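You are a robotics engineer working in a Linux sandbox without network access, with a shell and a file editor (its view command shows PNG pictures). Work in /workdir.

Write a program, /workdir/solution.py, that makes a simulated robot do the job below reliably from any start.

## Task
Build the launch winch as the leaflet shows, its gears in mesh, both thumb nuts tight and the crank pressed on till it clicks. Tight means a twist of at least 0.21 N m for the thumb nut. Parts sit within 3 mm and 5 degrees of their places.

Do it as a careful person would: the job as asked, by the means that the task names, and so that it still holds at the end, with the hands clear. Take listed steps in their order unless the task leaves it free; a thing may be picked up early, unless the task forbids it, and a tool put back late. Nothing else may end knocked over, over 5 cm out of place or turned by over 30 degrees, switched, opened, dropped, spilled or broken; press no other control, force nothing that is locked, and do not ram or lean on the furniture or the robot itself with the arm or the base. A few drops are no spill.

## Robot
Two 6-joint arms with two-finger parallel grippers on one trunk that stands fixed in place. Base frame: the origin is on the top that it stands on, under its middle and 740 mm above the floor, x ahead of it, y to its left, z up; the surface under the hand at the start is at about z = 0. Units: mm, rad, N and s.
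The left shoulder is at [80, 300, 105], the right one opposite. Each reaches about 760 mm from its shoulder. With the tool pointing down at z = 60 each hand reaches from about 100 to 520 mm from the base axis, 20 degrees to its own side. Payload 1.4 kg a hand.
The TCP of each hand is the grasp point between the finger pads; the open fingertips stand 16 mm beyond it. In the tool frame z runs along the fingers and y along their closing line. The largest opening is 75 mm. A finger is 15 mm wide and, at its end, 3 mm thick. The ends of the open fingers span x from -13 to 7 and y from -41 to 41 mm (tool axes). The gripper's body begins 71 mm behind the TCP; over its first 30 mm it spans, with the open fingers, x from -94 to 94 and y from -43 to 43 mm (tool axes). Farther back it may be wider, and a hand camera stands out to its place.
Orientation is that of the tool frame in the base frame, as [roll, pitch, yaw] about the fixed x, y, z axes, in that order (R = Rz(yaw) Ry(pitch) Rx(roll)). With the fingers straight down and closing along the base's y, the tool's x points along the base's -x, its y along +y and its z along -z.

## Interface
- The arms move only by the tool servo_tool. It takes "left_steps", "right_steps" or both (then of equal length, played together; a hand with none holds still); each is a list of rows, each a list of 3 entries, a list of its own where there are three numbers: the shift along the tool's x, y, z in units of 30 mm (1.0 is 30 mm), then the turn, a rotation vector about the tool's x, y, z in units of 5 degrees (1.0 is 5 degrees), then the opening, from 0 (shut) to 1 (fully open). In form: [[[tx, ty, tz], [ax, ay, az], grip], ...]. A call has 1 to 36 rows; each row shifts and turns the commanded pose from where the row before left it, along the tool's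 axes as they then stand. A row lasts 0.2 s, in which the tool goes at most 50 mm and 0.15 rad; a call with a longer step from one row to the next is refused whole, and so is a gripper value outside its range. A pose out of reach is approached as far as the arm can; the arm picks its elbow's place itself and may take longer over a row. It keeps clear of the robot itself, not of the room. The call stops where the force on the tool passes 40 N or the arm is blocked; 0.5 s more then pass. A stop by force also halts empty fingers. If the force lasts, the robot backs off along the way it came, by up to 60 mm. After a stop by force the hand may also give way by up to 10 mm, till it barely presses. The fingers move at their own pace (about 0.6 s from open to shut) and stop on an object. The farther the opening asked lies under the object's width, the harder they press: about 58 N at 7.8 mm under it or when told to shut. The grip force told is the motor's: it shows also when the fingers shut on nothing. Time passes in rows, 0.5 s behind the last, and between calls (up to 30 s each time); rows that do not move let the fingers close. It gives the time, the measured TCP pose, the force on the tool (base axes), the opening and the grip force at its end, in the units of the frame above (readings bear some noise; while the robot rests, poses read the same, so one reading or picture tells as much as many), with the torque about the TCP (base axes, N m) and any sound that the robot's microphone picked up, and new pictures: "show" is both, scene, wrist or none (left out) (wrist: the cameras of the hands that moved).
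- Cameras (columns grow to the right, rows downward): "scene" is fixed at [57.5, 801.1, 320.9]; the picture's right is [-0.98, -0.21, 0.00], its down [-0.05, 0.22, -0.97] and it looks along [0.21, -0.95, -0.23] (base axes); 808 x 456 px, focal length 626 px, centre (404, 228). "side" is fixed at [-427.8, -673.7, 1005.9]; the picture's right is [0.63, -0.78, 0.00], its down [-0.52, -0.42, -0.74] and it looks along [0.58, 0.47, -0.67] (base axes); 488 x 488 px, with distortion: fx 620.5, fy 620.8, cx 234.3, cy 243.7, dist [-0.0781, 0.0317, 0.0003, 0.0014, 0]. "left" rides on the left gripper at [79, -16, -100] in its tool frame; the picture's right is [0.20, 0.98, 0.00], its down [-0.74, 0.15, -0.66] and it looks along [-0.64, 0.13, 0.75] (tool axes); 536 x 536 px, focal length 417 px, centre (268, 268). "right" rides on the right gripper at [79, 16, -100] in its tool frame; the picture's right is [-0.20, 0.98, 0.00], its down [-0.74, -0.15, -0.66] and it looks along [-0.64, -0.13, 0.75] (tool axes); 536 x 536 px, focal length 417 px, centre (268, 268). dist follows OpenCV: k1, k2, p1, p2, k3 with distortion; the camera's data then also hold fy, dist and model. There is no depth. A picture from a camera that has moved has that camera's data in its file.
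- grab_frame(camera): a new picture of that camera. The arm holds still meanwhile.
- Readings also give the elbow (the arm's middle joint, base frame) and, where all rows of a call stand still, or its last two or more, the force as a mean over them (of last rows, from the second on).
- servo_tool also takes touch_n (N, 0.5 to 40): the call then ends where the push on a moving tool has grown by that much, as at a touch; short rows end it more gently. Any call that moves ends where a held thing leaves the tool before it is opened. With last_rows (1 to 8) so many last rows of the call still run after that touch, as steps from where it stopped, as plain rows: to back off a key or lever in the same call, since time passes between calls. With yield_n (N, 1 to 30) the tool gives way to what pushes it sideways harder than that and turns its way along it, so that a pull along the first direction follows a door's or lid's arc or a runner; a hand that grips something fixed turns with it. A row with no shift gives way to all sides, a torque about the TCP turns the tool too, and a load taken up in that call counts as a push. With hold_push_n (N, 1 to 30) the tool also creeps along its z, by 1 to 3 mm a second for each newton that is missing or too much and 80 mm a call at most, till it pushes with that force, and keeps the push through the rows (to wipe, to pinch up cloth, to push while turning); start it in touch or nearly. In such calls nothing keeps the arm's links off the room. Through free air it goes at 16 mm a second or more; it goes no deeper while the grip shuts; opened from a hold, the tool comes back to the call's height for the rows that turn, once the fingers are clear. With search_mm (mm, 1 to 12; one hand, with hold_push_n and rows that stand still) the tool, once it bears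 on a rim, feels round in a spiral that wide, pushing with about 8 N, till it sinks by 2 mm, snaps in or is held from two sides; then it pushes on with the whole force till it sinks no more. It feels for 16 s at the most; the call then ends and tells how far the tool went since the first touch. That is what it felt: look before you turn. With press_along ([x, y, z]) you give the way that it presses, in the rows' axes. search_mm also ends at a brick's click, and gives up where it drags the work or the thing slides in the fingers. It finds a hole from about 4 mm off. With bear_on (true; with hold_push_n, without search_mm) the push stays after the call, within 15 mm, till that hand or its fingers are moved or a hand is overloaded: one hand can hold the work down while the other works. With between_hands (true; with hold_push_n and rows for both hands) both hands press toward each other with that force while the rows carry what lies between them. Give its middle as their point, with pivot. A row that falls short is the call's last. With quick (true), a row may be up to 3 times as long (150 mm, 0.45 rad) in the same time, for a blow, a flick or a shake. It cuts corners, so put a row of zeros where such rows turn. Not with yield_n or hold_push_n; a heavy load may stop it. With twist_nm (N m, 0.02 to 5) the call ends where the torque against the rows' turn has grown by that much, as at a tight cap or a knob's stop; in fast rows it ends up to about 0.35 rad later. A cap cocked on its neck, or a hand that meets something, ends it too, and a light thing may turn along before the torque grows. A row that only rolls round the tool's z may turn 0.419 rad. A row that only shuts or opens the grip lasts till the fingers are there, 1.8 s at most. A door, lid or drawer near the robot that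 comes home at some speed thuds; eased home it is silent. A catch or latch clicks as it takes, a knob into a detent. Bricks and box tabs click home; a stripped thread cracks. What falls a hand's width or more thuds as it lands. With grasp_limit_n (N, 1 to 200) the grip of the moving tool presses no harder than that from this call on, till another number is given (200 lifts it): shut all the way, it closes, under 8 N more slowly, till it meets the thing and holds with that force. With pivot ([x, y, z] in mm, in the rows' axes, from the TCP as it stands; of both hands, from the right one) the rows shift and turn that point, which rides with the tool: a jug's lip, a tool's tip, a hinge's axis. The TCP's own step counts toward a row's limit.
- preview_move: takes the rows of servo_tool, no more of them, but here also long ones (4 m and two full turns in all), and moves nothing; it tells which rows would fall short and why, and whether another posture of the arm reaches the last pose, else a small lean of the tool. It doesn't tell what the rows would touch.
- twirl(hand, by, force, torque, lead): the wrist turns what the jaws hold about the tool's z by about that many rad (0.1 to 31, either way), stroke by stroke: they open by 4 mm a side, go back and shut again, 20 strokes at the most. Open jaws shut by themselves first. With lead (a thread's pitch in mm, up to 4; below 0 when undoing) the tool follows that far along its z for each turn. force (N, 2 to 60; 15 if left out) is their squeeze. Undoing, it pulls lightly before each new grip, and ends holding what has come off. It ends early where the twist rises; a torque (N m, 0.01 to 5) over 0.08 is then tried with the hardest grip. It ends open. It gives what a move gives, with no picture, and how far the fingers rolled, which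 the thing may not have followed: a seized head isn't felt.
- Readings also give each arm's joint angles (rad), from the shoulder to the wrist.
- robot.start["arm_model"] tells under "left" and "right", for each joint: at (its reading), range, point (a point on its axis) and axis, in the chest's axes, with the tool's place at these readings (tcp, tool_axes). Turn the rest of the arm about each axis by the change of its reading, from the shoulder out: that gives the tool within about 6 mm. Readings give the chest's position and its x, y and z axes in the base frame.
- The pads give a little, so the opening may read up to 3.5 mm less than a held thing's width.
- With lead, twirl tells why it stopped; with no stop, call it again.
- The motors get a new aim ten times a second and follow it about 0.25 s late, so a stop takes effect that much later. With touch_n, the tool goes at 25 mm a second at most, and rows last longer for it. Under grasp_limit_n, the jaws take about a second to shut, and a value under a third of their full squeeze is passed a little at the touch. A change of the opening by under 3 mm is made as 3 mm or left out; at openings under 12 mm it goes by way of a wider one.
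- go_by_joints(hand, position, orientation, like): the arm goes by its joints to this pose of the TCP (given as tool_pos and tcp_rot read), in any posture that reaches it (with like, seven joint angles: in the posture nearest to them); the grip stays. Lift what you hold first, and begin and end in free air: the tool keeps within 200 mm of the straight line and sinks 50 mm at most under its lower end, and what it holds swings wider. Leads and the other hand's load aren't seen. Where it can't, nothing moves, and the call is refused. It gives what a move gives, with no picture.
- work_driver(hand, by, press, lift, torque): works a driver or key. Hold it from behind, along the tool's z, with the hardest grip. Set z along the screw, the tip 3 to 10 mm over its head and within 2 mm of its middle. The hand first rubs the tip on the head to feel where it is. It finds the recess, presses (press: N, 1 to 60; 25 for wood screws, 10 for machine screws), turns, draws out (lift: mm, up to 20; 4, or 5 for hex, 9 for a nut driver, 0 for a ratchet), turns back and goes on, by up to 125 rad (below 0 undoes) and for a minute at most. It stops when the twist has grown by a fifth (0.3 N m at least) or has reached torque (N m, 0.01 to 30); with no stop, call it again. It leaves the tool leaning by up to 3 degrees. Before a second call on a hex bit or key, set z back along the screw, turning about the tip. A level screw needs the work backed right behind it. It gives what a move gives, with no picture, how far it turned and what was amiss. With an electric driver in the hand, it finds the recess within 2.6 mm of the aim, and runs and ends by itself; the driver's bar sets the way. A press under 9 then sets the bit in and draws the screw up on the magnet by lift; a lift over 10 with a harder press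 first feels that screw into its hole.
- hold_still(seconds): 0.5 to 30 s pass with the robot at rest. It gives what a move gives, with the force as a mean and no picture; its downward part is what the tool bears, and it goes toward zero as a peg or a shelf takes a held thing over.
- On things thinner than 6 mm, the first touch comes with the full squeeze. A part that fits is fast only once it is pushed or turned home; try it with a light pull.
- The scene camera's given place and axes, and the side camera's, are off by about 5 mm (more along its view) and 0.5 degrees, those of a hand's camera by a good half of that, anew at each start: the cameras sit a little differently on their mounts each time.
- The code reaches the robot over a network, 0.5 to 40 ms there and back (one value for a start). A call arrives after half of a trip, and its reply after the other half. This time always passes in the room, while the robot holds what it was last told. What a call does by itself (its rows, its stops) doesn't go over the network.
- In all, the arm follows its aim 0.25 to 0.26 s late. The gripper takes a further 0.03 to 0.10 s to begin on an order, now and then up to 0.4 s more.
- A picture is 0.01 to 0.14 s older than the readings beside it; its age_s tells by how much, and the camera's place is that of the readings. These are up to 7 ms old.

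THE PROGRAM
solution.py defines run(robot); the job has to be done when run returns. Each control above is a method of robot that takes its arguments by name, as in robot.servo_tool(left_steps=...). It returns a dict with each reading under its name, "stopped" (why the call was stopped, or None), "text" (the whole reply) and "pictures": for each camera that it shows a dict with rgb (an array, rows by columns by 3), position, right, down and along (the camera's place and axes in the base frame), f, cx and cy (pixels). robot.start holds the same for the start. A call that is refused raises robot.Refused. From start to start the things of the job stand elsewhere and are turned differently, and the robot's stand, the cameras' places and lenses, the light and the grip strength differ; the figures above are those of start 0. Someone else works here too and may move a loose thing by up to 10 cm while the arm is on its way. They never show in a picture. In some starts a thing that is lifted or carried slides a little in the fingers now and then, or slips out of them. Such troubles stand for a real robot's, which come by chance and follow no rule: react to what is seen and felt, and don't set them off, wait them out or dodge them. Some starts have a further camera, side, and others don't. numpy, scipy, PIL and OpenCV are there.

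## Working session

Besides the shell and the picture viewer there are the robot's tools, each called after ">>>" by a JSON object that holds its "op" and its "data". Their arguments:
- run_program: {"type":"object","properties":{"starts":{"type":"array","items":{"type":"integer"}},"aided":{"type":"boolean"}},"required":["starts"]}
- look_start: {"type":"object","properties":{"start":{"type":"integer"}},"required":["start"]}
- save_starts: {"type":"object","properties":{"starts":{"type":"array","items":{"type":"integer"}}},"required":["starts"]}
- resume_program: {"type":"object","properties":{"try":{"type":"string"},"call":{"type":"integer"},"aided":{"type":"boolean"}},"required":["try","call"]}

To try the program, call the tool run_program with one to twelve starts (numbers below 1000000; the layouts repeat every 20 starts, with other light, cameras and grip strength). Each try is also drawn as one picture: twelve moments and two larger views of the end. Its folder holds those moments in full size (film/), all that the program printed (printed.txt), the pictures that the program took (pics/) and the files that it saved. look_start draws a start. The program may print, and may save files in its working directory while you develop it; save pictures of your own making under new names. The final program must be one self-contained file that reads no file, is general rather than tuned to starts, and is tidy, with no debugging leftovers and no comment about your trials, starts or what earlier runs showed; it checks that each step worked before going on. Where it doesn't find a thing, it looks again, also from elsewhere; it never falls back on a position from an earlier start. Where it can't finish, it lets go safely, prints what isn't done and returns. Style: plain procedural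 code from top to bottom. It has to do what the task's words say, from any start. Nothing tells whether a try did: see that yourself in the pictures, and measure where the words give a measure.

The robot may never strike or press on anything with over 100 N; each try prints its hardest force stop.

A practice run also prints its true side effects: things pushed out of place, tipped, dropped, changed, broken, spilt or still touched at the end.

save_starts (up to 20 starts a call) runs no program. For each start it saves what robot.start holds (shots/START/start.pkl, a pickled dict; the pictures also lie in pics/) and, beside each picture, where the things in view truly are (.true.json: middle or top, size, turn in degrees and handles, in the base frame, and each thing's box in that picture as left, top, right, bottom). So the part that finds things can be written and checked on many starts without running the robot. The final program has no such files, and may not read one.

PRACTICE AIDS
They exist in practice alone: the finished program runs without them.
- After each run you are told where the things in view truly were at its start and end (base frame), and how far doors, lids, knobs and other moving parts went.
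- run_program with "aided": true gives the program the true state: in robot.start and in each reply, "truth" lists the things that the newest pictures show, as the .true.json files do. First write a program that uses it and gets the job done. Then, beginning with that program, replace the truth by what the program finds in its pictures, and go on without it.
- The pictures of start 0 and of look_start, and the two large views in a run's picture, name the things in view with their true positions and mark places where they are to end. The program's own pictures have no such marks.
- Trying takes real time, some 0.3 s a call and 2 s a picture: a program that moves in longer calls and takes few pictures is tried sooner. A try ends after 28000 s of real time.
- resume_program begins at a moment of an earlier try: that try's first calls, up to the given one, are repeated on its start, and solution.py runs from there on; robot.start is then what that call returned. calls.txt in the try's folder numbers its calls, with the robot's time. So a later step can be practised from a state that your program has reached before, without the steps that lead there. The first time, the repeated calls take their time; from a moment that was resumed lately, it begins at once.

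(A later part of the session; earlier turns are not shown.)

```bash
cd /workdir; cat src/a_base.py src/b_shapes.py src/c_arm.py
```

```text
"""Builds the launch winch with two soft arms, guided by the hand cameras.

The arms' readings are some degrees off, so every picture of the board also
corrects a model of the arm. Parts are found by colour and outline, measured
again in the fingers, and fitted with a light push. Units: mm, rad, N.
"""
from functools import cache
from types import SimpleNamespace

import cv2
import numpy as np
from scipy.spatial import ConvexHull
from scipy.spatial.transform import Rotation

HANDS = ('right', 'left')
SIDE = {'right': -1.0, 'left': 1.0}
X, Y, Z = np.eye(3)
DOWN = np.diag([-1.0, 1.0, -1.0, 1.0])
DEG = np.pi / 180

world = SimpleNamespace()


class Trouble(Exception):
    """A step did not work."""


# ---------------------------------------------------------------- poses

def pose(position=(0, 0, 0), turn=(0, 0, 0)):
    """A 4 x 4 pose from a position and a rotation vector."""
    T = np.eye(4)
    T[:3, :3] = cv2.Rodrigues(np.array(turn, float))[0]
    T[:3, 3] = position
    return T


def spin(axis, angle):
    return pose(turn=np.asarray(axis) * angle)


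def inverse(T):
    return np.linalg.inv(T)


def carry(T, points):
    return np.asarray(points, float) @ T[:3, :3].T + T[:3, 3]


def turn_of(T):
    return Rotation.from_matrix(T[:3, :3]).as_rotvec()


def offset(A, B):
    """The shift and turn that lead from pose A to pose B, in A's axes."""
    D = inverse(A) @ B
    return np.r_[D[:3, 3], turn_of(D)]


def nudged(T, step):
    return T @ pose(step[:3], step[3:])


def shifted(T, shift):
    return pose(shift) @ T


def turned_about(T, point, turn):
    return pose(point, turn) @ pose(-np.asarray(point)) @ T


def between(A, B, share):
    return nudged(A, offset(A, B) * share)


def unit(v):
    return v / (np.linalg.norm(v, axis=-1, keepdims=True) + 1e-12)


def angle_between(a, b):
    return np.arccos(np.clip(unit(a) @ unit(b), -1, 1))


def aligned(T, axis):
    """T turned about its origin, the shortest way, till its z is that axis."""
    return turned_about(T, T[:3, 3], unit(np.cross(T[:3, 2], axis)) * angle_between(T[:3, 2], axis))


def wrapped(angle, period=2 * np.pi):
    return (angle + period / 2) % period - period / 2


def heading(v):
    return np.arctan2(v[1], v[0])


def tool_turn(yaw, lean):
    """Fingers down, the camera looking toward yaw, the tips leaning ahead."""
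    return spin(Z, yaw) @ spin(Y, -lean) @ DOWN


# ---------------------------------------------------------------- the kit

def prism(radius, low, high, at=(0, 0), half=(0, 0), teeth=0, rims='tb', step=2.0):
    """An upright cylinder, gear or rounded slab; rims tells which of its edges show."""
    return SimpleNamespace(radius=radius, low=low, high=high, at=np.array(at, float),
                           half=np.array(half, float), teeth=teeth, rims=rims, step=step)


def ring(radius, height, at=(0, 0), half=(0, 0), step=2.0):
    """A line on a surface, such as a hole's rim."""
    return prism(radius, height, height, at, half, rims='t', step=step)


BOARD_TOP, PLATE_TOP, POST_TOP, STUD_TOP = 8.6, 26.6, 72.6, 92.6
BOARD_MIDDLE, BOARD_HALF = np.array([35.0, 0.0]), np.array([150.0, 320.0])
HOLES, HOLE_DEPTH = (57.0, 17.0, -23.0, -63.0), 14.0
POSTS = (105.0, -105.0)
RACK, RACK_TOP = [(-60.0, y) for y in (178.0, 214.0, 250.0, 286.0)], 21.5
BRIDGE_REST = (123.0, 0.0, 18.6)
PEG = (130.0, 200.0)
KNOB = 23.8
TOOTH_DEPTH, TOOTH_TIP, TOOTH_ROOT = 4.05, 0.093, 0.334
FIRST_TOOTH = {12: 0.0, 28: np.pi / 28}
WHEEL, SMALL_WHEEL = prism(30, 0.8, 7.6, teeth=28), prism(14.1, 7.6, 17.2, teeth=12, rims='t')

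SHAPES = {
    'mat': [prism(1, 0, BOARD_TOP - 0.3, BOARD_MIDDLE, BOARD_HALF - 1, rims=''),
            ring(0.1, BOARD_TOP, BOARD_MIDDLE, BOARD_HALF - 4.1, step=8)],
    'frame': [prism(8.3, BOARD_TOP, PLATE_TOP - 0.3, half=(27.7, 111.7), rims='t', step=5),
              *[ring(radius, PLATE_TOP + 0.3, (0, HOLES[0])) for radius in (8.7, 12.2)],
              *[ring(radius, PLATE_TOP + 0.3, (0, HOLES[3])) for radius in (10.0, 12.9)],
              *[ring(4.8, PLATE_TOP - 0.7, (0, y), step=3) for y in HOLES],
              *[prism(8, PLATE_TOP, POST_TOP, (0, y), rims='t', step=3) for y in POSTS],
              *[prism(3.9, POST_TOP, STUD_TOP - 1, (0, y), rims='') for y in POSTS],
              prism(3, BOARD_TOP, RACK_TOP - 0.2, (-60, 232), (11, 67), rims='t', step=5),
              *[ring(5.7, RACK_TOP - 0.3, at, step=3) for at in RACK],
              *[prism(0.5, BOARD_TOP, BRIDGE_REST[2], (123, y), (19.5, 4.5), rims='') for y in (85, -85)],
              prism(4.4, BOARD_TOP, 17, PEG, rims='t')],
    'axle': [prism(5, 1.7, 68.3), ring(3.5, 70), ring(3.5, 0)],
    'pinion': [prism(5, 1.7, 15, rims='b'), ring(3.5, 0), prism(14.1, 15.2, 22.6, teeth=12),
               prism(7.9, 22.6, 59.2, rims='t'), prism(5, 59.2, 82.5, rims='t'), ring(3.5, 84)],
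    'short spacer': [prism(9, 0.4, 8.6), ring(5.4, 8.8), ring(5.4, 0.2)],
    'tall spacer': [prism(9, 0.4, 17.6), ring(5.4, 17.8), ring(5.4, 0.2)],
    'blue gear': [WHEEL, SMALL_WHEEL, prism(8, 17.2, 44.5, rims='t'), ring(5.05, 44.6)],
    'green gear': [WHEEL, SMALL_WHEEL, prism(8, 17.2, 35.5, rims='t'), ring(5.05, 35.6)],
    'drum': [WHEEL, prism(15.1, 7.6, 24.7, rims='b'), prism(19.1, 24.7, 26.5), ring(5.05, 26.7)],
    'bridge': [prism(13.1, 0.5, 6.5, half=(0, 105), rims='b', step=4), ring(13.1, 7.6, half=(0, 105), step=4),
               *[ring(5.2, 6.5, (0, y), step=3) for y in HOLES], *[ring(4.1, 6.5, (0, y), step=3) for y in POSTS],
               *[ring(radius, 8.1, (0, y), step=3) for radius in (7.8, 11.0) for y in HOLES[::3]]],
    'nut': [prism(7.6, 0.3, 5.2, rims='b'), prism(13.5, 5.2, 13.6), ring(4, 13.7)],
    'crank': [prism(10.7, 0.1, 17.1), ring(5.3, 0), prism(0.5, 12.4, 17, (19.1, 0), (9.7, 5.4)),
              prism(6.4, 21, 35, (KNOB, 0), rims=''), prism(4.3, 17, 39, (KNOB, 0), rims='t', step=2.5)],
}


def tooth_radius(p, angle):
    """A gear's radius at this angle."""
    from_tooth = np.abs(wrapped((angle - FIRST_TOOTH[p.teeth]) * p.teeth)) / (2 * np.pi)
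    return p.radius - TOOTH_DEPTH * np.clip((from_tooth - TOOTH_TIP) / (TOOTH_ROOT - TOOTH_TIP), 0, 1)


def side_distance(p, xy, toothed=False):
    """How far these points lie outside a prism's outline."""
    x, y = xy[..., 0] - p.at[0], xy[..., 1] - p.at[1]
    radius = tooth_radius(p, np.arctan2(y, x)) if toothed and p.teeth else p.radius
    dx, dy = np.abs(x) - p.half[0], np.abs(y) - p.half[1]
    return np.hypot(np.maximum(dx, 0), np.maximum(dy, 0)) + np.minimum(np.maximum(dx, dy), 0) - radius


def solids(kind):
    return [p for p in SHAPES[kind] if p.high > p.low]


def distance_to(kind, T, points):
    """How far these points lie outside a thing."""
    local = carry(inverse(T), points)
    nearest = np.full(local.shape[:-1], np.inf)
    for p in solids(kind):
        side = side_distance(p, local)
        end = np.maximum(p.low - local[..., 2], local[..., 2] - p.high)
        outside = np.hypot(np.maximum(side, 0), np.maximum(end, 0))
        nearest = np.minimum(nearest, outside + np.minimum(np.maximum(side, end), 0))
    return nearest


def outline(p):
    """A prism's outline as a closed polygon, counter-clockwise."""
    if p.teeth:
        corners = np.arange(p.teeth)[:, None] + np.array([-TOOTH_ROOT, -TOOTH_TIP, TOOTH_TIP, TOOTH_ROOT])
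        angle = FIRST_TOOTH[p.teeth] + corners.ravel() * 2 * np.pi / p.teeth
        return p.at + tooth_radius(p, angle)[:, None] * np.c_[np.cos(angle), np.sin(angle)]
    angle = (np.arange(64) + 0.5) * np.pi / 32
    way = np.c_[np.cos(angle), np.sin(angle)]
    return p.at + p.radius * way + np.sign(way) * p.half


def rim_samples(p):
    """Points along a prism's outline and the outline's direction there."""
    corners = outline(p)
    sides = np.roll(corners, -1, 0) - corners
    if p.teeth:
        flank = np.tile([0, 0, 2, 2], p.teeth) + 4 * np.repeat(np.arange(p.teeth), 4)
        share = np.tile([0.3, 0.75, 0.25, 0.7], p.teeth)
        return corners[flank] + share[:, None] * sides[flank], unit(sides[flank])
    ends = np.cumsum(np.linalg.norm(sides, axis=1))
    count = max(10, int(ends[-1] / p.step))
    way = (np.arange(count) + 0.5) * ends[-1] / count
    index = np.searchsorted(ends, way)
    along = unit(sides[index])
    return corners[index] + sides[index] - along * (ends[index] - way)[:, None], along


def at_height(xy, height):
    return np.c_[xy, np.full(len(xy), float(height))]


def edges_of(kind, T, eye):
    """Points on a thing's rims and flanks as seen from the eye, with their directions, in its own axes."""
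    eye = carry(inverse(T), eye)
    points, ways = [], []
    for p in SHAPES[kind]:
        xy, along = rim_samples(p)
        for rim, height in (('t', p.high), ('b', p.low)):
            if rim in p.rims:
                points.append(at_height(xy, height))
                ways.append(at_height(along, 0))
        reach = np.linalg.norm(eye[:2] - p.at)
        if p.high - p.low > 3 and not p.teeth and not p.half.any() and reach > 2 * p.radius:
            heights = np.arange(p.low + 1, p.high - 0.9, p.step)
            for angle in heading(eye[:2] - p.at) + np.array([1, -1]) * np.arccos(p.radius / reach):
                spot = p.at + p.radius * np.array([np.cos(angle), np.sin(angle)])
                points.append(np.c_[np.tile(spot, (len(heights), 1)), heights])
                ways.append(np.tile(Z, (len(heights), 1)))
    return np.vstack(points), np.vstack(ways)


def hidden_by(kind, T, eye, points, margin):
    """Which points the thing hides from the eye, were it thicker by the margin."""
    back = inverse(T)
    start = carry(back, points)
    ray = carry(back, eye) - start
    rise = np.where(np.abs(ray[:, 2]) < 1e-6, 1e-6, ray[:, 2])
    clear = (0.8 + 3 * max(margin, 0)) / np.linalg.norm(ray, axis=1)
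    hidden = np.zeros(len(start), bool)
    for p in solids(kind):
        a, b = (p.low + 0.1 - start[:, 2]) / rise, (p.high - 0.1 - start[:, 2]) / rise
        first, last = np.maximum(np.minimum(a, b), clear), np.minimum(np.maximum(a, b), 1)
        closest = ((p.at - start[:, :2]) * ray[:, :2]).sum(1) / ((ray[:, :2] ** 2).sum(1) + 1e-9)
        shares = np.c_[np.linspace(first, last, 5).T, np.clip(closest, first, last)]
        depth = side_distance(p, start[:, None, :2] + shares[..., None] * ray[:, None, :2], True).min(1)
        hidden |= (first < last) & (depth < margin)
    return hidden


# A finger's corners in tool axes, y counted from its gripping face.
FINGER = {name: np.array(corner) for name, corner in dict(
    tip_near=(6.4, 0, 14.7), tip_far=(-5.0, 0.1, 15.0), tip_back=(6.0, 2.8, 14.8), knuckle=(5.9, 7.5, -12.0),
    back=(6.2, 22.3, -48.0), pad_far=(-17.6, 0.1, 1.1), flank_far=(-52.6, 2.5, -37.5), root_near=(7.0, 3.3, -66.0),
    root_back=(6.5, 26.0, -66.0), root_far=(-78.0, 4.0, -66.0), root_far_back=(-78.0, 22.0, -66.0)).items()}
FINGER_PIECES = (('tip_near', 'tip_far', 'tip_back', 'knuckle', 'pad_far', 'flank_far', 'root_near'),
                 ('knuckle', 'back', 'flank_far', 'root_near', 'root_back', 'root_far', 'root_far_back'))
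RAIL, SLIDER = np.array([4.8, 0, -72.9]), np.array([11.2, 0, -66.7])


def finger_corners(names, side, opening):
    return (np.array([FINGER[name] for name in names]) + [0, opening / 2, 0]) * [1, side, 1]


# ---------------------------------------------------------------- the arms

JOINTS = [0, 1, 3, 4, 5, 6]
SAG = np.array([0, -0.5, 0.2, -1.5, -3.0, 0]) * DEG
ARM_DOUBT = np.r_[np.array([0.7, 1.0, 1.0, 2.0, 2.0, 2.5]) * DEG, np.array([0.01, 0.8, 0.8, 1.2, 1.5, 0.3]) * DEG,
                  [0.3, 0.3, 0.8], np.full(3, 0.2 * DEG), [1.5, 1.0, 1.0]]
JOINT_NOISE = np.array([0.06, 0.05, 0.05, 0.07, 0.1, 0.12]) * DEG
ARM_STATES = len(ARM_DOUBT)


def read_tool(hand, reply=None):
    reply = reply or world.reply
    return pose(reply[hand + '_tool_pos'], Rotation.from_euler('xyz', reply[hand + '_tcp_rot']).as_rotvec())


def axes_pose(axes, position):
    return pose(position, Rotation.from_matrix(np.array(axes).T).as_rotvec())


def make_arm(start, hand):
    """The arm's chain, from the model that the robot gives."""
    model = start['arm_model'][hand]
    chest = axes_pose(start['chest axes'], start['chest position'])
    arm = SimpleNamespace(hand=hand, at=np.array(model['at'])[JOINTS], limits=np.array(model['range'])[JOINTS],
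                          points=carry(chest, np.array(model['point'])[JOINTS]),
                          axes=unit(np.array(model['axis'])[JOINTS] @ chest[:3, :3].T),
                          tool=chest @ axes_pose(model['tool_axes'], model['tcp']), held=None, grip=1.0,
                          parked=False, grey=None, slip=np.eye(4), failures=[])
    arm.screws = [np.vstack([np.c_[np.cross(np.eye(3), axis), np.cross(point, axis)], np.zeros(4)])
                  for point, axis in zip(arm.points, arm.axes)]
    base, shoulder, elbow, wrist, cross, roll = arm.points
    centre = cross + arm.axes[4] * ((roll - cross) @ arm.axes[4])
    arm.centre = carry(inverse(arm.tool), centre)
    arm.shoulder = np.array([np.linalg.norm((shoulder - base)[:2]), shoulder[2]])
    arm.lengths = np.linalg.norm([elbow - shoulder, wrist - elbow, centre - wrist], axis=1)
    arm.signs = np.sign(np.sum(arm.axes * [Z, Y, Y, Y, X, Z], axis=1))
    arm.zero = arm.at - arm.signs * link_angles(arm, arm.tool[None])[0]
    picture = start['pictures'][hand]
    camera = axes_pose([picture['right'], picture['down'], picture['along']], picture['position'])
    arm.mount = inverse(read_tool(hand, start)) @ camera
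    arm.states = slice(HANDS.index(hand) * ARM_STATES, (HANDS.index(hand) + 1) * ARM_STATES)
    return arm


def link_angles(arm, tools):
    """The angles between the links for these tool poses; nan where they are out of reach."""
    centre = tools[:, :3, :3] @ arm.centre + tools[:, :3, 3] - arm.points[0] * [1, 1, 0]
    swing = np.arctan2(centre[:, 1], centre[:, 0])
    R = Rotation.from_rotvec(-swing[:, None] * Z).as_matrix() @ tools[:, :3, :3] @ DOWN[:3, :3]
    pitch, tip = np.arctan2(R[:, 0, 2], R[:, 2, 2]), -np.arcsin(np.clip(R[:, 1, 2], -1, 1))
    roll = np.arctan2(R[:, 1, 0], R[:, 1, 1])
    upper, fore, hand = arm.lengths
    out = np.hypot(centre[:, 0], centre[:, 1]) + hand * np.sin(pitch) - arm.shoulder[0]
    up = centre[:, 2] + hand * np.cos(pitch) - arm.shoulder[1]
    cosine = (out ** 2 + up ** 2 - upper ** 2 - fore ** 2) / (2 * upper * fore)
    bend = np.arccos(np.where(np.abs(cosine) < 1, cosine, np.nan))
    lift = np.arctan2(out, up) - np.arctan2(fore * np.sin(bend), upper + fore * np.cos(bend))
    return np.c_[swing, lift, bend, pitch - lift - bend, tip, roll]


def joints_for(arm, tools):
    return arm.zero + arm.signs * link_angles(arm, np.reshape(tools, (-1, 4, 4)))


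def chain(arm, joints):
    """The tool's pose, and each joint's point and axis, for one or many sets of joint angles."""
    T, points, axes = np.eye(4), [], []
    for i, (point, axis) in enumerate(zip(arm.points, arm.axes)):
        angle = (joints[..., i] - arm.at[i])[..., None, None]
        T = T @ (np.eye(4) + np.sin(angle) * arm.screws[i] + (1 - np.cos(angle)) * arm.screws[i] @ arm.screws[i])
        points.append(T[..., :3, :3] @ point + T[..., :3, 3])
        axes.append(T[..., :3, :3] @ axis)
    return T @ arm.tool, np.stack(points, -2), np.stack(axes, -2)


def joint_errors(arm, joints, state):
    """By how much the joints truly differ from their readings: offsets, and sag under the hand's weight."""
    T, points, axes = chain(arm, joints)
    levers = np.cross(axes, (T @ [-30, 0, -130, 1])[..., None, :3] - points)[..., 2] / 300
    return state[:6] + (SAG + state[6:12]) * levers


def true_tool(arm, joints, state=None):
    state = world.state[arm.states] if state is None else state
    return shifted(chain(arm, joints + joint_errors(arm, joints, state))[0], state[18:21])


def readings_for(arm, tools):
    """What the joints read when the tool truly has these poses; nan where they are out of reach."""
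    state = world.state[arm.states]
    joints = joints_for(arm, shifted(tools, -state[18:21]))
    return joints - joint_errors(arm, joints - state[:6], state)


def leeway(arm, joints):
    """How far the nearest joint is from the end of its range."""
    return np.nan_to_num(np.minimum(joints - arm.limits[:, 0], arm.limits[:, 1] - joints), nan=-1).min(-1)


def joints_now(arm):
    return joints_for(arm, read_tool(arm.hand))[0]


def tool_now(arm):
    """The tool's true pose: the model's, and what the last picture showed it to be off by."""
    return arm.slip @ true_tool(arm, joints_now(arm))


def camera_mount(arm, state=None):
    state = world.state[arm.states] if state is None else state
    return nudged(arm.mount, state[12:18])


def board_pose(state=None):
    x, y, z, yaw = (world.state if state is None else state)[-4:]
    return pose((x, y, z), Z * yaw)
```

```bash
cd /workdir; cat src/d_vision.py src/e_room.py | head -c 29000
```

```text
# ---------------------------------------------------------------- pictures

def project(view, camera, points):
    local = carry(inverse(camera), points)
    return local[..., :2] / np.maximum(local[..., 2:], 1.0) * view.focal + view.centre


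def on_level(view, pixels, height):
    """Where the rays through these pixels meet a level plane."""
    local = (np.asarray(pixels) - view.centre) / view.focal
    rays, eye = local @ view.camera[:3, :2].T + view.camera[:3, 2], view.camera[:3, 3]
    return eye + rays * (height - eye[2]) / np.minimum(rays[..., 2:], -1e-3)


def fill(mask, pixels, value=1):
    cv2.fillPoly(mask, [np.round(np.clip(pixels, -4000, 4000) * 8).astype(np.int32)], value, shift=3)


def hull(pixels):
    return cv2.convexHull(np.float32(pixels))[:, 0]


def hand_mask(view, arm, opening):
    """Where the hand itself is in its camera's picture."""
    mask = np.zeros(view.size, np.uint8)
    mount = camera_mount(arm)
    for side in (1, -1):
        for names in FINGER_PIECES:
            fill(mask, hull(project(view, mount, finger_corners(names, side, opening))))
    body = [SLIDER + (x, y, z) for x in (0, 15) for y in (-60, 60) for z in (0, -28)]
    fill(mask, hull(project(view, mount, body)))
    return cv2.dilate(mask, np.ones((7, 7), np.uint8)) > 0


def finger_depths(arm, opening):
    """For each pixel of the hand's camera, how far off the fingers are."""
    lens, back = arm.lens, inverse(camera_mount(arm))
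    rays = np.dstack([(np.dstack(np.indices(lens.size)[::-1]) - lens.centre) / lens.focal, np.ones(lens.size)])
    depths = np.full(lens.size, 1000.0)
    for side in (1, -1):
        for names in FINGER_PIECES:
            enter, leave = 0, 1000
            for *normal, level in ConvexHull(carry(back, finger_corners(names, side, opening))).equations:
                rates = rays @ normal + 1e-12
                enter = np.maximum(enter, np.where(rates < 0, -level / rates, 0))
                leave = np.minimum(leave, np.where(rates > 0, -level / rates, 1000))
            depths = np.where(enter < leave, np.minimum(enter, depths), depths)
    return cv2.erode(np.float32(depths), np.ones((5, 5)))


def make_view(arm, picture):
    """A picture, readied for measuring, with the camera's pose as the arm's model has it."""
    rgb = np.float32(picture['rgb'])
    world.pictures += 1
    view = SimpleNamespace(arm=arm, number=world.pictures, size=rgb.shape[:2], focal=picture['f'], joints=joints_now(arm),
                           centre=np.array([picture['cx'], picture['cy']]) - 0.5,
                           opening=world.reply[arm.hand + '_grip_width'], rgb=cv2.GaussianBlur(rgb, (0, 0), 0.8),
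                           tones=cv2.GaussianBlur(np.sqrt(rgb + 4), (0, 0), 0.6), puzzles=[])
    place_view(view)
    return view


def place_view(view):
    view.camera = true_tool(view.arm, view.joints) @ camera_mount(view.arm)
    view.mask = hand_mask(view, view.arm, view.opening)


def sample(image, pixels):
    return cv2.remap(image, np.float32(pixels), None, cv2.INTER_LINEAR, borderMode=cv2.BORDER_REPLICATE)


def in_sight(view, pixels):
    spots = np.clip(np.round(pixels), 0, np.array(view.size[::-1]) - 1).astype(int)
    return (np.abs(pixels - view.centre) < view.centre - 4).all(-1) & ~view.mask[spots[..., 1], spots[..., 0]]


def before_hand(view, camera, points):
    """Which points of a held part are in the picture and not behind the fingers."""
    pixels, depth = project(view, camera, points), carry(inverse(camera), points)[..., 2]
    spots = np.clip(np.round(pixels), 0, np.array(view.size[::-1]) - 1).astype(int)
    fingers = view.arm.held.fingers[spots[..., 1], spots[..., 0]]
    inside = (np.abs(pixels - view.centre) < view.centre - 4).all(-1)
    return in_sight(view, pixels) | inside & (depth > 10) & (depth < np.where(fingers < 1000, fingers - 1, 150))


def pixels_and_normals(view, camera, points, ways):
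    pixels = project(view, camera, points)
    along = unit(project(view, camera, points + 0.1 * ways) - pixels)
    return pixels, along[:, ::-1] * [-1, 1]


def nearest_edges(view, pixels, normals, reach):
    """For each pixel, how far along its normal the likeliest edge lies, and how strong it is."""
    steps = np.arange(-reach - 1, reach + 1.01, 0.5)
    line = pixels[:, None] + steps[None, :, None] * normals[:, None]
    along = (normals[:, ::-1] * [1, -1])[:, None]
    profile = sum(sample(view.tones, line + k * along) for k in (-1, 0, 1)) / 3
    rise = profile[:, 2:] - profile[:, :-2]
    slope = np.linalg.norm(rise, axis=2) if rise.ndim == 3 else np.maximum(rise, 0)
    steps = steps[2:-2]
    peaks = (slope[:, 1:-1] >= slope[:, :-2]) & (slope[:, 1:-1] > slope[:, 2:])
    merit = slope[:, 1:-1] * peaks * np.exp(-0.8 * (steps / reach) ** 2)
    best, rows = merit.argmax(1), np.arange(len(pixels))
    before, top, after = (slope[rows, best + k] for k in range(3))
    fine = np.clip(0.25 * (before - after) / np.minimum(before - 2 * top + after, -1e-6), -0.3, 0.3)
    return steps[best] + fine, top * peaks.any(1)


def edge_score(view, pixels, normals, shifts):
    """How well edges show at these pixels, for each shift of them all."""
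    spots = pixels[None] + shifts[:, None]
    step = np.linalg.norm(sample(view.tones, spots + normals) - sample(view.tones, spots - normals), axis=2)
    return np.average(np.minimum(step, 1.5), axis=1, weights=rarity(normals) + 1e-9)


def grid(reach, step):
    steps = np.arange(-reach, reach + 1e-6, step)
    return np.stack(np.meshgrid(steps, steps), -1).reshape(-1, 2)


def best_shift(view, T, points, ways, reach, step):
    """Swings a pose round the camera to where its edges show best; gives the score and the pose, in camera axes."""
    pixels, normals = pixels_and_normals(view, inverse(T), points, ways)
    shifts = grid(reach, step)
    scores = edge_score(view, pixels, normals, shifts)
    before, after = (np.r_[(pixels.mean(0) + shift - view.centre) / view.focal, 1] for shift in (0, shifts[scores.argmax()]))
    return scores.max(), pose(turn=np.cross(unit(before), unit(after))) @ T


def rarity(normals):
    """Weights that let the few edges across a long thing count as much as the many along it."""
    return ((normals @ np.linalg.inv(normals.T @ normals + 3 * np.eye(2))) * normals).sum(1)


def fit_edges(sights, start, doubt, reaches, centre=None):
    """Moves a pose till the edges that ride on it lie on the pictures' edges.

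    sights(T) lists (view, camera, points, directions), the last two in T's axes. doubt is the
    covariance of the pose round its centre. Gives the pose, its covariance and the share of edges found.
    """
    centre = start if centre is None else centre
    T, belief, found = start, np.linalg.inv(doubt), 0.0
    information = belief
    for reach in reaches:
        seen = [sight for sight in sights(T) if len(sight[2])]
        if not seen:
            return T, doubt, 0.0
        slopes, gaps, strengths, sides = [], [], [], []
        for view, camera, points, ways in seen:
            pixels, normals = pixels_and_normals(view, inverse(T) @ camera, points, ways)
            gap, strength = nearest_edges(view, pixels, normals, reach)
            moved = [project(view, inverse(nudged(T, step)) @ camera, points) for step in np.eye(6) * 1e-4]
            slopes.append((((np.array(moved) - pixels) * normals).sum(2) / 1e-4).T)
            gaps.append(gap)
            strengths.append(strength)
            sides.append(normals)
        slopes, gaps, strengths = np.vstack(slopes), np.concatenate(gaps), np.concatenate(strengths)
        trust = np.clip((strengths - 0.15) / 0.7, 0, 1) / max(1.0, reach / 3) ** 2
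        step, home = np.zeros(6), offset(T, centre)
        for scale in (reach, reach / 2, reach / 3, reach / 4):
            weights = trust / (1 + ((gaps - slopes @ step) / max(scale, 0.5)) ** 2) ** 2
            information = belief + slopes.T @ (slopes * weights[:, None])
            step = np.linalg.solve(information, slopes.T @ (weights * gaps) + belief @ home)
        T = nudged(T, step)
        found = np.average((np.abs(gaps - slopes @ step) < 1.0) & (strengths > 0.25), weights=rarity(np.vstack(sides)))
    return T, np.linalg.inv(information), found


def things_in(view, but=None):
    """Kind and pose of all that is known to be about."""
    things = [('frame', board_pose())] if world.board_found else []
    things += [(part.kind, part.pose) for part in world.parts if part is not but]
    held = view.arm.held
    if held and held is not but:
        things.append((held.kind, view.camera @ inverse(camera_mount(view.arm)) @ held.pose))
    return things


def visible_edges(view, camera, kind, T, others):
    """Those edges of a thing that the camera should see, in the thing's axes."""
    eye = camera[:3, 3]
    points, ways = edges_of(kind, T, eye)
    held = view.arm.held and view.arm.held.kind == kind
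    keep = before_hand(view, camera, carry(T, points)) if held else in_sight(view, project(view, camera, carry(T, points)))
    points, ways = points[keep], ways[keep]
    for other, at, margin in [(kind, T, -0.15)] + [(other, at, 0.7) for other, at in others]:
        if len(points):
            keep = ~hidden_by(other, at, eye, carry(T, points), margin)
            points, ways = points[keep], ways[keep]
    return points, ways


def calibrate_mount(arm, views):
    """Finds how the camera sits on the hand, from the outline of the open fingers."""
    def gripper_edges(view):
        inward = -SIDE[arm.hand]
        lines = [(RAIL + inward * 9 * Y, RAIL + inward * 30 * Y, 10), (SLIDER - inward * 12 * Y, SLIDER - inward * 2 * Y, 6)]
        for side in (1, -1):
            for a, b, count in (('tip_back', 'knuckle', 14), ('knuckle', 'back', 14), ('tip_near', 'tip_far', 6),
                                ('tip_far', 'pad_far', 10), ('pad_far', 'flank_far', 14), ('tip_near', 'tip_back', 2)):
                lines.append((*finger_corners((a, b), side, view.opening), count))
        points = np.vstack([np.linspace(0.9 * a + 0.1 * b, 0.1 * a + 0.9 * b, count) for a, b, count in lines])
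        ways = np.vstack([np.tile(unit(b - a), (count, 1)) for a, b, count in lines])
        keep = (np.abs(project(view, arm.mount, points) - view.centre) < view.centre - 20).all(1)
        return points[keep], ways[keep]

    def sights(T):
        return [(view, np.eye(4), *gripper_edges(view)) for view in views]

    edges = [gripper_edges(view) for view in views]
    trials = []
    for step in [(x, y, z) for x, y in grid(7, 1) for z in (-8, -4, 0, 4, 8)]:
        mount = arm.mount @ pose(step)
        trials.append((sum(edge_score(view, *pixels_and_normals(view, mount, *edge), np.zeros((1, 2)))[0]
                           for view, edge in zip(views[:2], edges)), step))
    start, centre = inverse(arm.mount @ pose(max(trials)[1])), inverse(arm.mount)
    doubt = np.diag(np.r_[np.full(3, 3.0), np.full(3, 0.25 * DEG)] ** 2)
    T, _, found = fit_edges(sights, start, doubt, (8, 6, 4, 3, 2, 2), centre)
    arm.mount = inverse(T)
    return found


def board_in_camera(view, state, joints):
    arm = view.arm
    return inverse(true_tool(arm, joints, state[arm.states]) @ camera_mount(arm, state[arm.states])) @ board_pose(state)


def register(view, starts=None, play=1.0):
    """Measures the camera's pose against the board and corrects the arm's model with it (a Kalman step).

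    play tells how many times more than usual the joints may be off the model.
    """
    place_view(view)
    expected = board_in_camera(view, world.state, view.joints)
    by_state = np.zeros((6, len(world.state)))
    for i in [*range(len(world.state))[view.arm.states], -4, -3, -2, -1]:
        state = world.state.copy()
        state[i] += 1e-4
        by_state[:, i] = offset(expected, board_in_camera(view, state, view.joints)) / 1e-4
    by_joint = np.array([offset(expected, board_in_camera(view, world.state, view.joints + step))
                         for step in np.diag(play * JOINT_NOISE)]).T
    doubt = by_state @ world.doubt @ by_state.T + by_joint @ by_joint.T + np.diag([0.02] * 3 + [2e-7] * 3)
    board, things = board_pose(), things_in(view)[1:]
    warmth = SimpleNamespace(focal=view.focal, centre=view.centre,
                             tones=12 * np.log(view.tones[..., 0] / view.tones[..., 2]))

    def frame_sights(T):
        points, ways = visible_edges(view, board @ inverse(T), 'frame', board, things)
        if any(part.fixed and part.kind == 'bridge' for part in world.parts):
            others = [(kind, at) for kind, at in things if kind != 'bridge'] + [('frame', board)]
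            more = visible_edges(view, board @ inverse(T), 'bridge', shifted(board, POST_TOP * Z), others)
            points, ways = np.vstack([points, more[0] + POST_TOP * Z]), np.vstack([ways, more[1]])
        return [(view, np.eye(4), points, ways)]

    def sights(T):
        border = visible_edges(view, board @ inverse(T), 'mat', board, things + [('frame', board)])
        return frame_sights(T) + [(warmth, np.eye(4), *border)]

    if starts:
        starts = [fit_edges(frame_sights, T, doubt, (6, 5, 4, 3), expected)[0] for T in starts]
        reaches = (10, 6, 4, 3, 2, 2)
    else:
        (_, _, points, ways), (_, _, border, _) = sights(expected)
        every = np.vstack([points, border])
        if len(every) < 12:
            return 0.0
        spread = np.array([project(view, inverse(nudged(expected, step)), every) for step in np.linalg.cholesky(doubt).T])
        spread -= project(view, inverse(expected), every)
        reach = np.clip(3 * np.median(np.sqrt((spread ** 2).sum((0, 2)))), 4, 70)
        starts, reaches = [expected], (reach, max(3, reach / 2), 3, 2, 2)
        if reach > 7 and len(points) > 100:
            starts, reaches = [best_shift(view, expected, points, ways, reach, 2)[1]], (10, 8, 6, 5, 4, 3, 2, 2)
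        elif reach > 20:
            return 0.0
    T, left, found = max((fit_edges(sights, T, doubt, reaches, expected) for T in starts), key=lambda fit: fit[2])
    change = offset(expected, T)
    if found < (0.5 if reaches[0] < 10 else 0.7) or change @ np.linalg.solve(doubt, change) > 60:
        return 0.0
    gain = world.doubt @ by_state.T @ np.linalg.inv(doubt)
    world.state = world.state + gain @ change
    world.doubt = world.doubt - gain @ (doubt - left) @ gain.T
    view.camera = board_pose() @ inverse(T)
    for part in world.parts:
        part.pose = board_pose() @ inverse(board) @ part.pose
    return found
# ---------------------------------------------------------------- room to move

FULL_OPENING = 75.0
JOINT_MARGIN = 0.05
SLIDE = 12.0
TIGHTEST = -14.0


def carry_all(poses, points):
    return points @ np.swapaxes(poses[:, :3, :3], 1, 2) + poses[:, None, :3, 3]


def hand_balls(arm, opening):
    """Balls that cover the hand: their centres in tool axes, and their radii."""
    balls = []
    for z in (15, 11, 6, 0, -7, -15, -24, -34, -45, -56, -66):
        far = np.interp(z, (-66, -37.5, 1.1, 15), (-78, -52.6, -17.6, -5))
        faces = np.interp(z, (-66, 1.1), (3.5, 0)), np.interp(z, (-66, -48, -12, 15), (26, 22.3, 7.5, 2.8))
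        balls += [(x, side * (opening / 2 + y), z, max(-z / 30, 0))
                  for x in np.linspace(far, 6.4, 3 + (15 - z) // 11) for y in faces for side in (1, -1)]
    balls += [(x, y, -78, 14) for x in np.linspace(-84, 5, 8) for y in np.linspace(-36, 36, 6)]
    balls += [(-44, 0, z, 44) for z in (-125, -165, -205)]
    eye = arm.mount[:3, 3]
    balls += [(*point, 14) for point in np.linspace((0, 0, -140), eye - 30 * arm.mount[:3, 2], 5)]
    balls += [(*(eye - back * arm.mount[:3, 2]), 24) for back in (5, 22)]
    return np.array(balls)


@cache
def skin(kind):
    """Points all over a part, in its own axes."""
    return np.vstack([at_height(rim_samples(p)[0][::3], height) for p in solids(kind)
                      for height in np.linspace(p.low, p.high, 2 + int((p.high - p.low) / 12))])


def ground_at(points):
    """The height of the board or the table under these points."""
    if not world.board_found:
        return np.zeros(np.shape(points)[:-1])
    local = carry(inverse(board_pose()), points)
    return (np.abs(local[..., :2] - BOARD_MIDDLE) < BOARD_HALF).all(-1) * BOARD_TOP + board_pose()[2, 3]


def room_from(things, tools, balls):
    """For each tool pose, how near the balls come to these things."""
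    points = carry_all(tools, balls[:, :3])
    room = np.full(points.shape[:2], 30.0)
    for kind, T in things:
        near = np.linalg.norm(points - T[:3, 3], axis=2) - balls[:, 3] < (330 if kind == 'frame' else 150)
        near &= points[..., 2] - balls[:, 3] < 150
        room[near] = np.minimum(room[near], distance_to(kind, T, points[near]) - (near * balls[:, 3])[near])
    return room.min(1)


def room_over_ground(tools, balls):
    points = carry_all(tools, balls[:, :3])
    return (points[..., 2] - balls[:, 3] - ground_at(points)).min(1)


def room_in_bounds(tools, balls):
    """How far the balls keep from the leaflet behind the board and from what lies beyond its ends."""
    points, radii = carry_all(tools, balls[:, :3]), balls[:, 3]
    if not world.board_found:
        return np.minimum(points[..., 2] - 105, world.farthest + 0.5 * points[..., 2] - points[..., 0]).min(1)
    x, y, z = np.moveaxis(carry(inverse(board_pose()), points), -1, 0)
    leaflet = np.max([(198 + 0.6 * z - x) / 1.17, np.abs(y) - 240, z - 285], axis=0)
    cloths = np.maximum(np.minimum(y + 420, 430 - y), z - np.where(y < 0, 105, 65))
    return (np.minimum(leaflet, cloths) - radii).min(1)


def distance_to_link(points, start, end):
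    along, points = (end - start)[..., None, :], points - start[..., None, :]
    share = np.clip((points * along).sum(-1) / (along ** 2).sum(-1), 0, 1)
    return np.linalg.norm(points - share[..., None] * along, axis=-1)


def guard_balls(arm, opening):
    """Balls round the hand, in tool axes, which the robot keeps off its own body."""
    finger, camera = opening / 2 - 6.5, arm.mount[:3, 3] - 12 * arm.mount[:3, 2]
    pairs = ((0, finger, 5, 22), (-30, finger, -45, 45), (-70, 25, -85, 52))
    return np.array([*[(x, side * y, z, radius) for side in (1, -1) for x, y, z, radius in pairs],
                     (-10, 15 * np.sign(camera[1]), -85, 55), *[(-44, 0, z, 44) for z in (-125, -165, -205)], (*camera, 23)])


def room_from_robot(arm, joints, opening):
    """About how far the arm is from where the robot stops it to keep clear of itself, and its wrist from the table."""
    (tools, links, _), balls = chain(arm, joints), guard_balls(arm, opening)
    hand = carry_all(tools, balls[:, :3])
    forearm = np.swapaxes(np.linspace(links[:, 2], links[:, 3], 5)[1:], 0, 1)
    whole, radii = np.concatenate([hand, forearm, links[:, 4:5]], 1), np.r_[balls[:, 3], 53, 53, 53, 63, 63]
    foot, other_foot = arm.points[0] * [1, 1, 0], arm.points[0] * [1, -1, 0]
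    room = [distance_to_link(hand, *link) - balls[:, 3] - radius for *link, radius in
            ((links[:, 1], links[:, 2], 40), (foot, foot + 39 * Z, 79), (other_foot, other_foot + 39 * Z, 79))]
    room += [distance_to_link(whole, *link) - radii - radius for *link, radius in
             ((0 * Z, 65 * Z, 35), (0 * Z, 450 * Z - 135 * X, 29), (other_foot + 100 * Z, other_foot + 370 * Z, 40))]
    return np.hstack(room + [2 * (links[:, 3:5, 2] - 96)]).min(1)


def obstacles(but=None):
    things = [('frame', board_pose())] if world.board_found else []
    return things + [(part.kind, part.pose) for part in world.parts if part is not but]


def free_room(arm, joints, opening=FULL_OPENING):
    """For each of these joint readings, how near the hand and its load come to anything."""
    tools, balls = true_tool(arm, joints), moving_balls(arm, opening)
    guarded = np.interp(room_from_robot(arm, joints, opening), (-100, TIGHTEST, 10, 100), (-40, 3, 12, 100))
    return np.min([room_from(obstacles(), tools, balls), room_over_ground(tools, balls),
                   room_in_bounds(tools, balls) + 10, guarded], axis=0)


def opening_of(arm):
    return world.reply[arm.hand + '_grip_width']


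def moving_balls(arm, opening):
    """Balls that cover the hand and its load, also were that to slide down somewhat."""
    balls = hand_balls(arm, opening)
    if not arm.held:
        return balls
    slid = shifted(arm.held.pose, -SLIDE * tool_now(arm)[2, :3])
    load = np.vstack([carry(T, skin(arm.held.kind)) for T in (slid, arm.held.pose)])
    return np.vstack([np.c_[load, np.zeros(len(load))], balls])


def raised(arm, joints, level, radius):
    """The joint readings for the same pose at least this high and this far from the arm's foot, leaning if need be."""
    T = true_tool(arm, joints)
    out = (T[:3, 3] - arm.points[0]) * [1, 1, 0]
    T = shifted(T, max(level - T[2, 3], 0) * Z + max(radius - np.linalg.norm(out), 0) * unit(out))
    options = readings_for(arm, np.array([turned_about(T, T[:3, 3], np.cross(unit(out), Z) * lean * DEG)
                                          for lean in (0, 4, 8, 14, -8, 20, -16, 28, 36, -28)]))
    fitting = options[leeway(arm, options) > JOINT_MARGIN / 2]
    return fitting[0] if len(fitting) else joints


def fine_path(corners, step):
    legs = [np.linspace(a, b, 2 + int(np.abs(b - a).max() / step))[1:] for a, b in zip(corners, corners[1:])]
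    return np.vstack([corners[0], *legs])


def route(arm, goal):
    """Joint readings to pass on the way to the goal: the lowest way that is free."""
    start, best = joints_now(arm), None
    opening = opening_of(arm) if arm.held else max(opening_of(arm), arm.grip * FULL_OPENING)
    for level, radius in [(0, 0), (70, 0), (100, 0), (130, 0), (160, 0), (160, 240), (195, 260), (230, 300)]:
        corners = [start, raised(arm, start, level, 0), raised(arm, start, level, radius),
                   raised(arm, goal, level, radius), raised(arm, goal, level, 0), goal]
        path = fine_path(corners, 0.03)
        room = free_room(arm, path, opening)
        gone, left = (25 * np.abs(path - end).max(1) for end in (start, goal))
        spare = (room - np.minimum(np.minimum(room[0] + gone, room[-1] + left) - 1.5, 12)).min()
        if room.min() > min(room[0] - 1.5, room[-1] - 1.5, 3) and (best is None or spare > best[0]):
            best = spare, corners
        if spare >= 0:
            break
    if best is None:
        raise Trouble('there is no free way')
    return best[1]


# ---------------------------------------------------------------- moving

def row(arm, step=np.zeros(6)):
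    return [[float(v) for v in step[:3] / 30], [float(v) for v in step[3:] / (5 * DEG)], float(arm.grip)]


def send(arm, rows, **options):
    """Plays rows; gives the reason if they were stopped."""
    for first in range(0, len(rows), 36):
        world.reply = world.robot.servo_tool(**{arm.hand + '_steps': rows[first:first + 36]}, show='none', **options)
        world.sounds += world.reply.get('heard') or ''
        if world.reply['stopped']:
            return world.reply['stopped']
    return None


def rows_along(arm, poses, pace):
    """Rows that follow these poses, by about pace mm each, starting and ending gently."""
    steps = np.array([offset(a, b) for a, b in zip(poses, poses[1:])])
    effort = np.max([np.linalg.norm(steps[:, :3], axis=1) / pace, np.linalg.norm(steps[:, 3:], axis=1) / 0.13], axis=0)
    marks = np.r_[0, np.cumsum(effort + 1e-9)]
    shares = np.r_[0.5, np.ones(int(marks[-1])), 0.5] if marks[-1] > 0.5 else np.ones(1)
    rows, at = [], poses[0]
    for mark in np.cumsum(shares) / shares.sum() * marks[-1]:
        i = min(np.searchsorted(marks, mark) - 1, len(steps) - 1)
        then = nudged(poses[i], steps[i] * (mark - marks[i]) / (marks[i + 1] - marks[i]))
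        rows.append(row(arm, offset(at, then)))
        at = then
    return rows


def rows_to(arm, tools, pace):
    """Rows that take the tool in straight lines through these true poses."""
    joints = readings_for(arm, inverse(arm.slip) @ np.array(tools))
    if leeway(arm, joints).min() < -0.01:
        raise Trouble('the place is out of reach')
    return rows_along(arm, [read_tool(arm.hand), *chain(arm, joints)[0]], pace)


def miss(arm, tool):
    """How far the tool is from a pose, in mm; a degree counts as 2 mm."""
    gap = offset(tool_now(arm), tool)
    return max(np.linalg.norm(gap[:3]), 2 * np.linalg.norm(gap[3:]) / DEG)


def glide(arm, tool, pace=12.0):
    """A short straight move."""
    stopped = send(arm, rows_to(arm, [tool], pace) + [row(arm)])
    if stopped:
        raise Trouble('the arm was stopped: ' + stopped)


def feel(arm, tool, pace, push):
    """A slow straight move that ends where it meets this much push; tells whether it did."""
    stopped = send(arm, rows_to(arm, [tool], pace) + [row(arm)], touch_n=push)
    if arm.held and not holding(arm):
        raise Trouble(f'the {arm.held.kind} has left the fingers')
    return bool(stopped)


def rise(arm, by, pace=12.0):
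    glide(arm, shifted(tool_now(arm), by * Z), pace)


def holding(arm):
    """Whether the fingers are still as far apart as the part is wide."""
    return -4.5 < opening_of(arm) - arm.held.hold.width < 2.5


def setback(arm, tools):
    """For each tool pose, a cost for being like one at which this arm has failed."""
    costs = np.zeros(len(tools))
    for failed in arm.failures:
        alike = (tools[:, :3, :3] * failed[:3, :3]).sum((1, 2)) > 1 + 2 * np.cos(25 * DEG)
        costs += 2.0 * (alike & (np.linalg.norm(tools[:, :3, 3] - failed[:3, 3], axis=1) < 50))
    return costs


def travel(arm, tool):
    """Takes the hand to a true pose by a free way, after the other arm has made room."""
    for other in world.arms.values():
        if other is not arm:
            park(other)
    world.aim = arm, tool
    follow(arm, tool)


def follow(arm, tool):
    goal = readings_for(arm, tool)[0]
    if leeway(arm, goal) < 0:
        raise Trouble('the place is out of reach')
    arm.parked, arm.slip = False, np.eye(4)
    for _ in range(2):
        poses = chain(arm, fine_path(route(arm, goal), 0.05))[0]
        stopped = send(arm, rows_along(arm, poses, 28.0 if arm.held else 42.0) + [row(arm)])
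        if stopped:
            raise Trouble('the arm was stopped: ' + stopped)
        if miss(arm, tool) < 15:
            return
    raise Trouble('the arm fell short')


def park(arm):
    """Takes an arm to its own side, out of the other's way."""
    if not arm.parked:
        swing = SIDE[arm.hand] * 50 * DEG
        spot = arm.points[0] * [1, 1, 0] + (250 * np.cos(swing), 250 * np.sin(swing), 185)
        follow(arm, pose(spot) @ tool_turn(swing, 12 * DEG))
        arm.parked = True


def set_opening(arm, opening):
    arm.grip = float(np.clip(opening / FULL_OPENING, 0, 1))
    send(arm, [row(arm)] * 2)
    return opening_of(arm)


def photograph(arm):
    world.reply = world.robot.servo_tool(**{arm.hand + '_steps': [row(arm)]}, show='wrist')
    return make_view(arm, world.reply['pictures'][arm.hand])
```

```bash
cd /workdir; cat src/d_vision.py src/e_room.py | tail -c +29001; cat src/f_find.py
```

```text
# ---------------------------------------------------------------- finding things

BOARD_DOUBT = np.array([25.0, 25.0, 0.5, 4 * DEG])


def allow_for_shift():
    """Lets the next pictures find the frame a little way off, as after a push."""
    world.doubt[-4:, -4:] += np.diag(np.square([1.0, 1.0, 0, 0.3 * DEG]))


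def ring_spots(level, inner, outer):
    """The likeliest middles of a bright ring in a picture of a level plane, 1 mm to the pixel."""
    radius = np.linalg.norm(grid(18, 1), axis=1).reshape(37, 37)
    band, beside = (radius > inner) & (radius < outer), (radius > outer + 2) & (radius < 18.5)
    on, around, within = (cv2.filter2D(level, -1, np.float32(k / k.sum())) for k in (band, beside, radius < inner - 2))
    fit = on - np.maximum(around, within)
    rows, columns = np.nonzero((fit == cv2.dilate(fit, np.ones((15, 15)))) & (fit > 0.08))
    return sorted(zip(fit[rows, columns], rows, columns), reverse=True)[:6]


def board_through(eye, yellow_ray, red_ray, up):
    """The board's pose that has its two rings on these rays and this upright."""
    yellow_ring, red_ring = (-ray / (ray @ up) for ray in (yellow_ray, red_ray))
    along = unit(yellow_ring - red_ring)
    scale = (HOLES[0] - HOLES[3]) / np.linalg.norm(yellow_ring - red_ring)
    return axes_pose([np.cross(along, up), along, up], eye + scale * yellow_ring - HOLES[0] * along - PLATE_TOP * up)


def find_board(view):
    """Finds the frame by its yellow and its red ring, and registers the picture with it."""
    eye = view.camera[:3, 3]
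    x, y = np.meshgrid(*(at + np.arange(-400, 401) for at in eye[:2]), indexing='ij')
    plane = np.dstack([x, y, np.full(x.shape, PLATE_TOP)])
    pixels = project(view, view.camera, plane)
    red, green, blue = np.moveaxis(np.log(sample(view.rgb, pixels) + 8) * in_sight(view, pixels)[..., None], 2, 0)
    pairs = [(a * b, plane[i, j], plane[k, m]) for a, i, j in ring_spots(np.float32(green - blue), 8.7, 12.2)
             for b, k, m in ring_spots(np.float32(red - green), 10.0, 12.9) if abs(np.hypot(i - k, j - m) - 120) < 16]
    before = world.state, world.doubt, world.board_found
    for _, yellow_ring, red_ring in sorted(pairs, key=lambda pair: -pair[0])[:3]:
        boards = [board_through(eye, yellow_ring - eye, red_ring - eye, unit(Z + lean))
                  for lean in 0.05 * np.array([0 * X, X, -X, Y, -Y])]
        if not world.board_found:
            world.state = np.r_[world.state[:-4], boards[0][:2, 3], 0, heading(boards[0][:3, 0])]
            world.doubt = np.pad(world.doubt[:-4, :-4], (0, 4)) + np.diag(np.r_[np.zeros(2 * ARM_STATES), BOARD_DOUBT ** 2])
            world.board_found = True
        if register(view, [inverse(view.camera) @ board for board in boards]):
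            return True
        world.state, world.doubt, world.board_found = before
        place_view(view)
    return False
```

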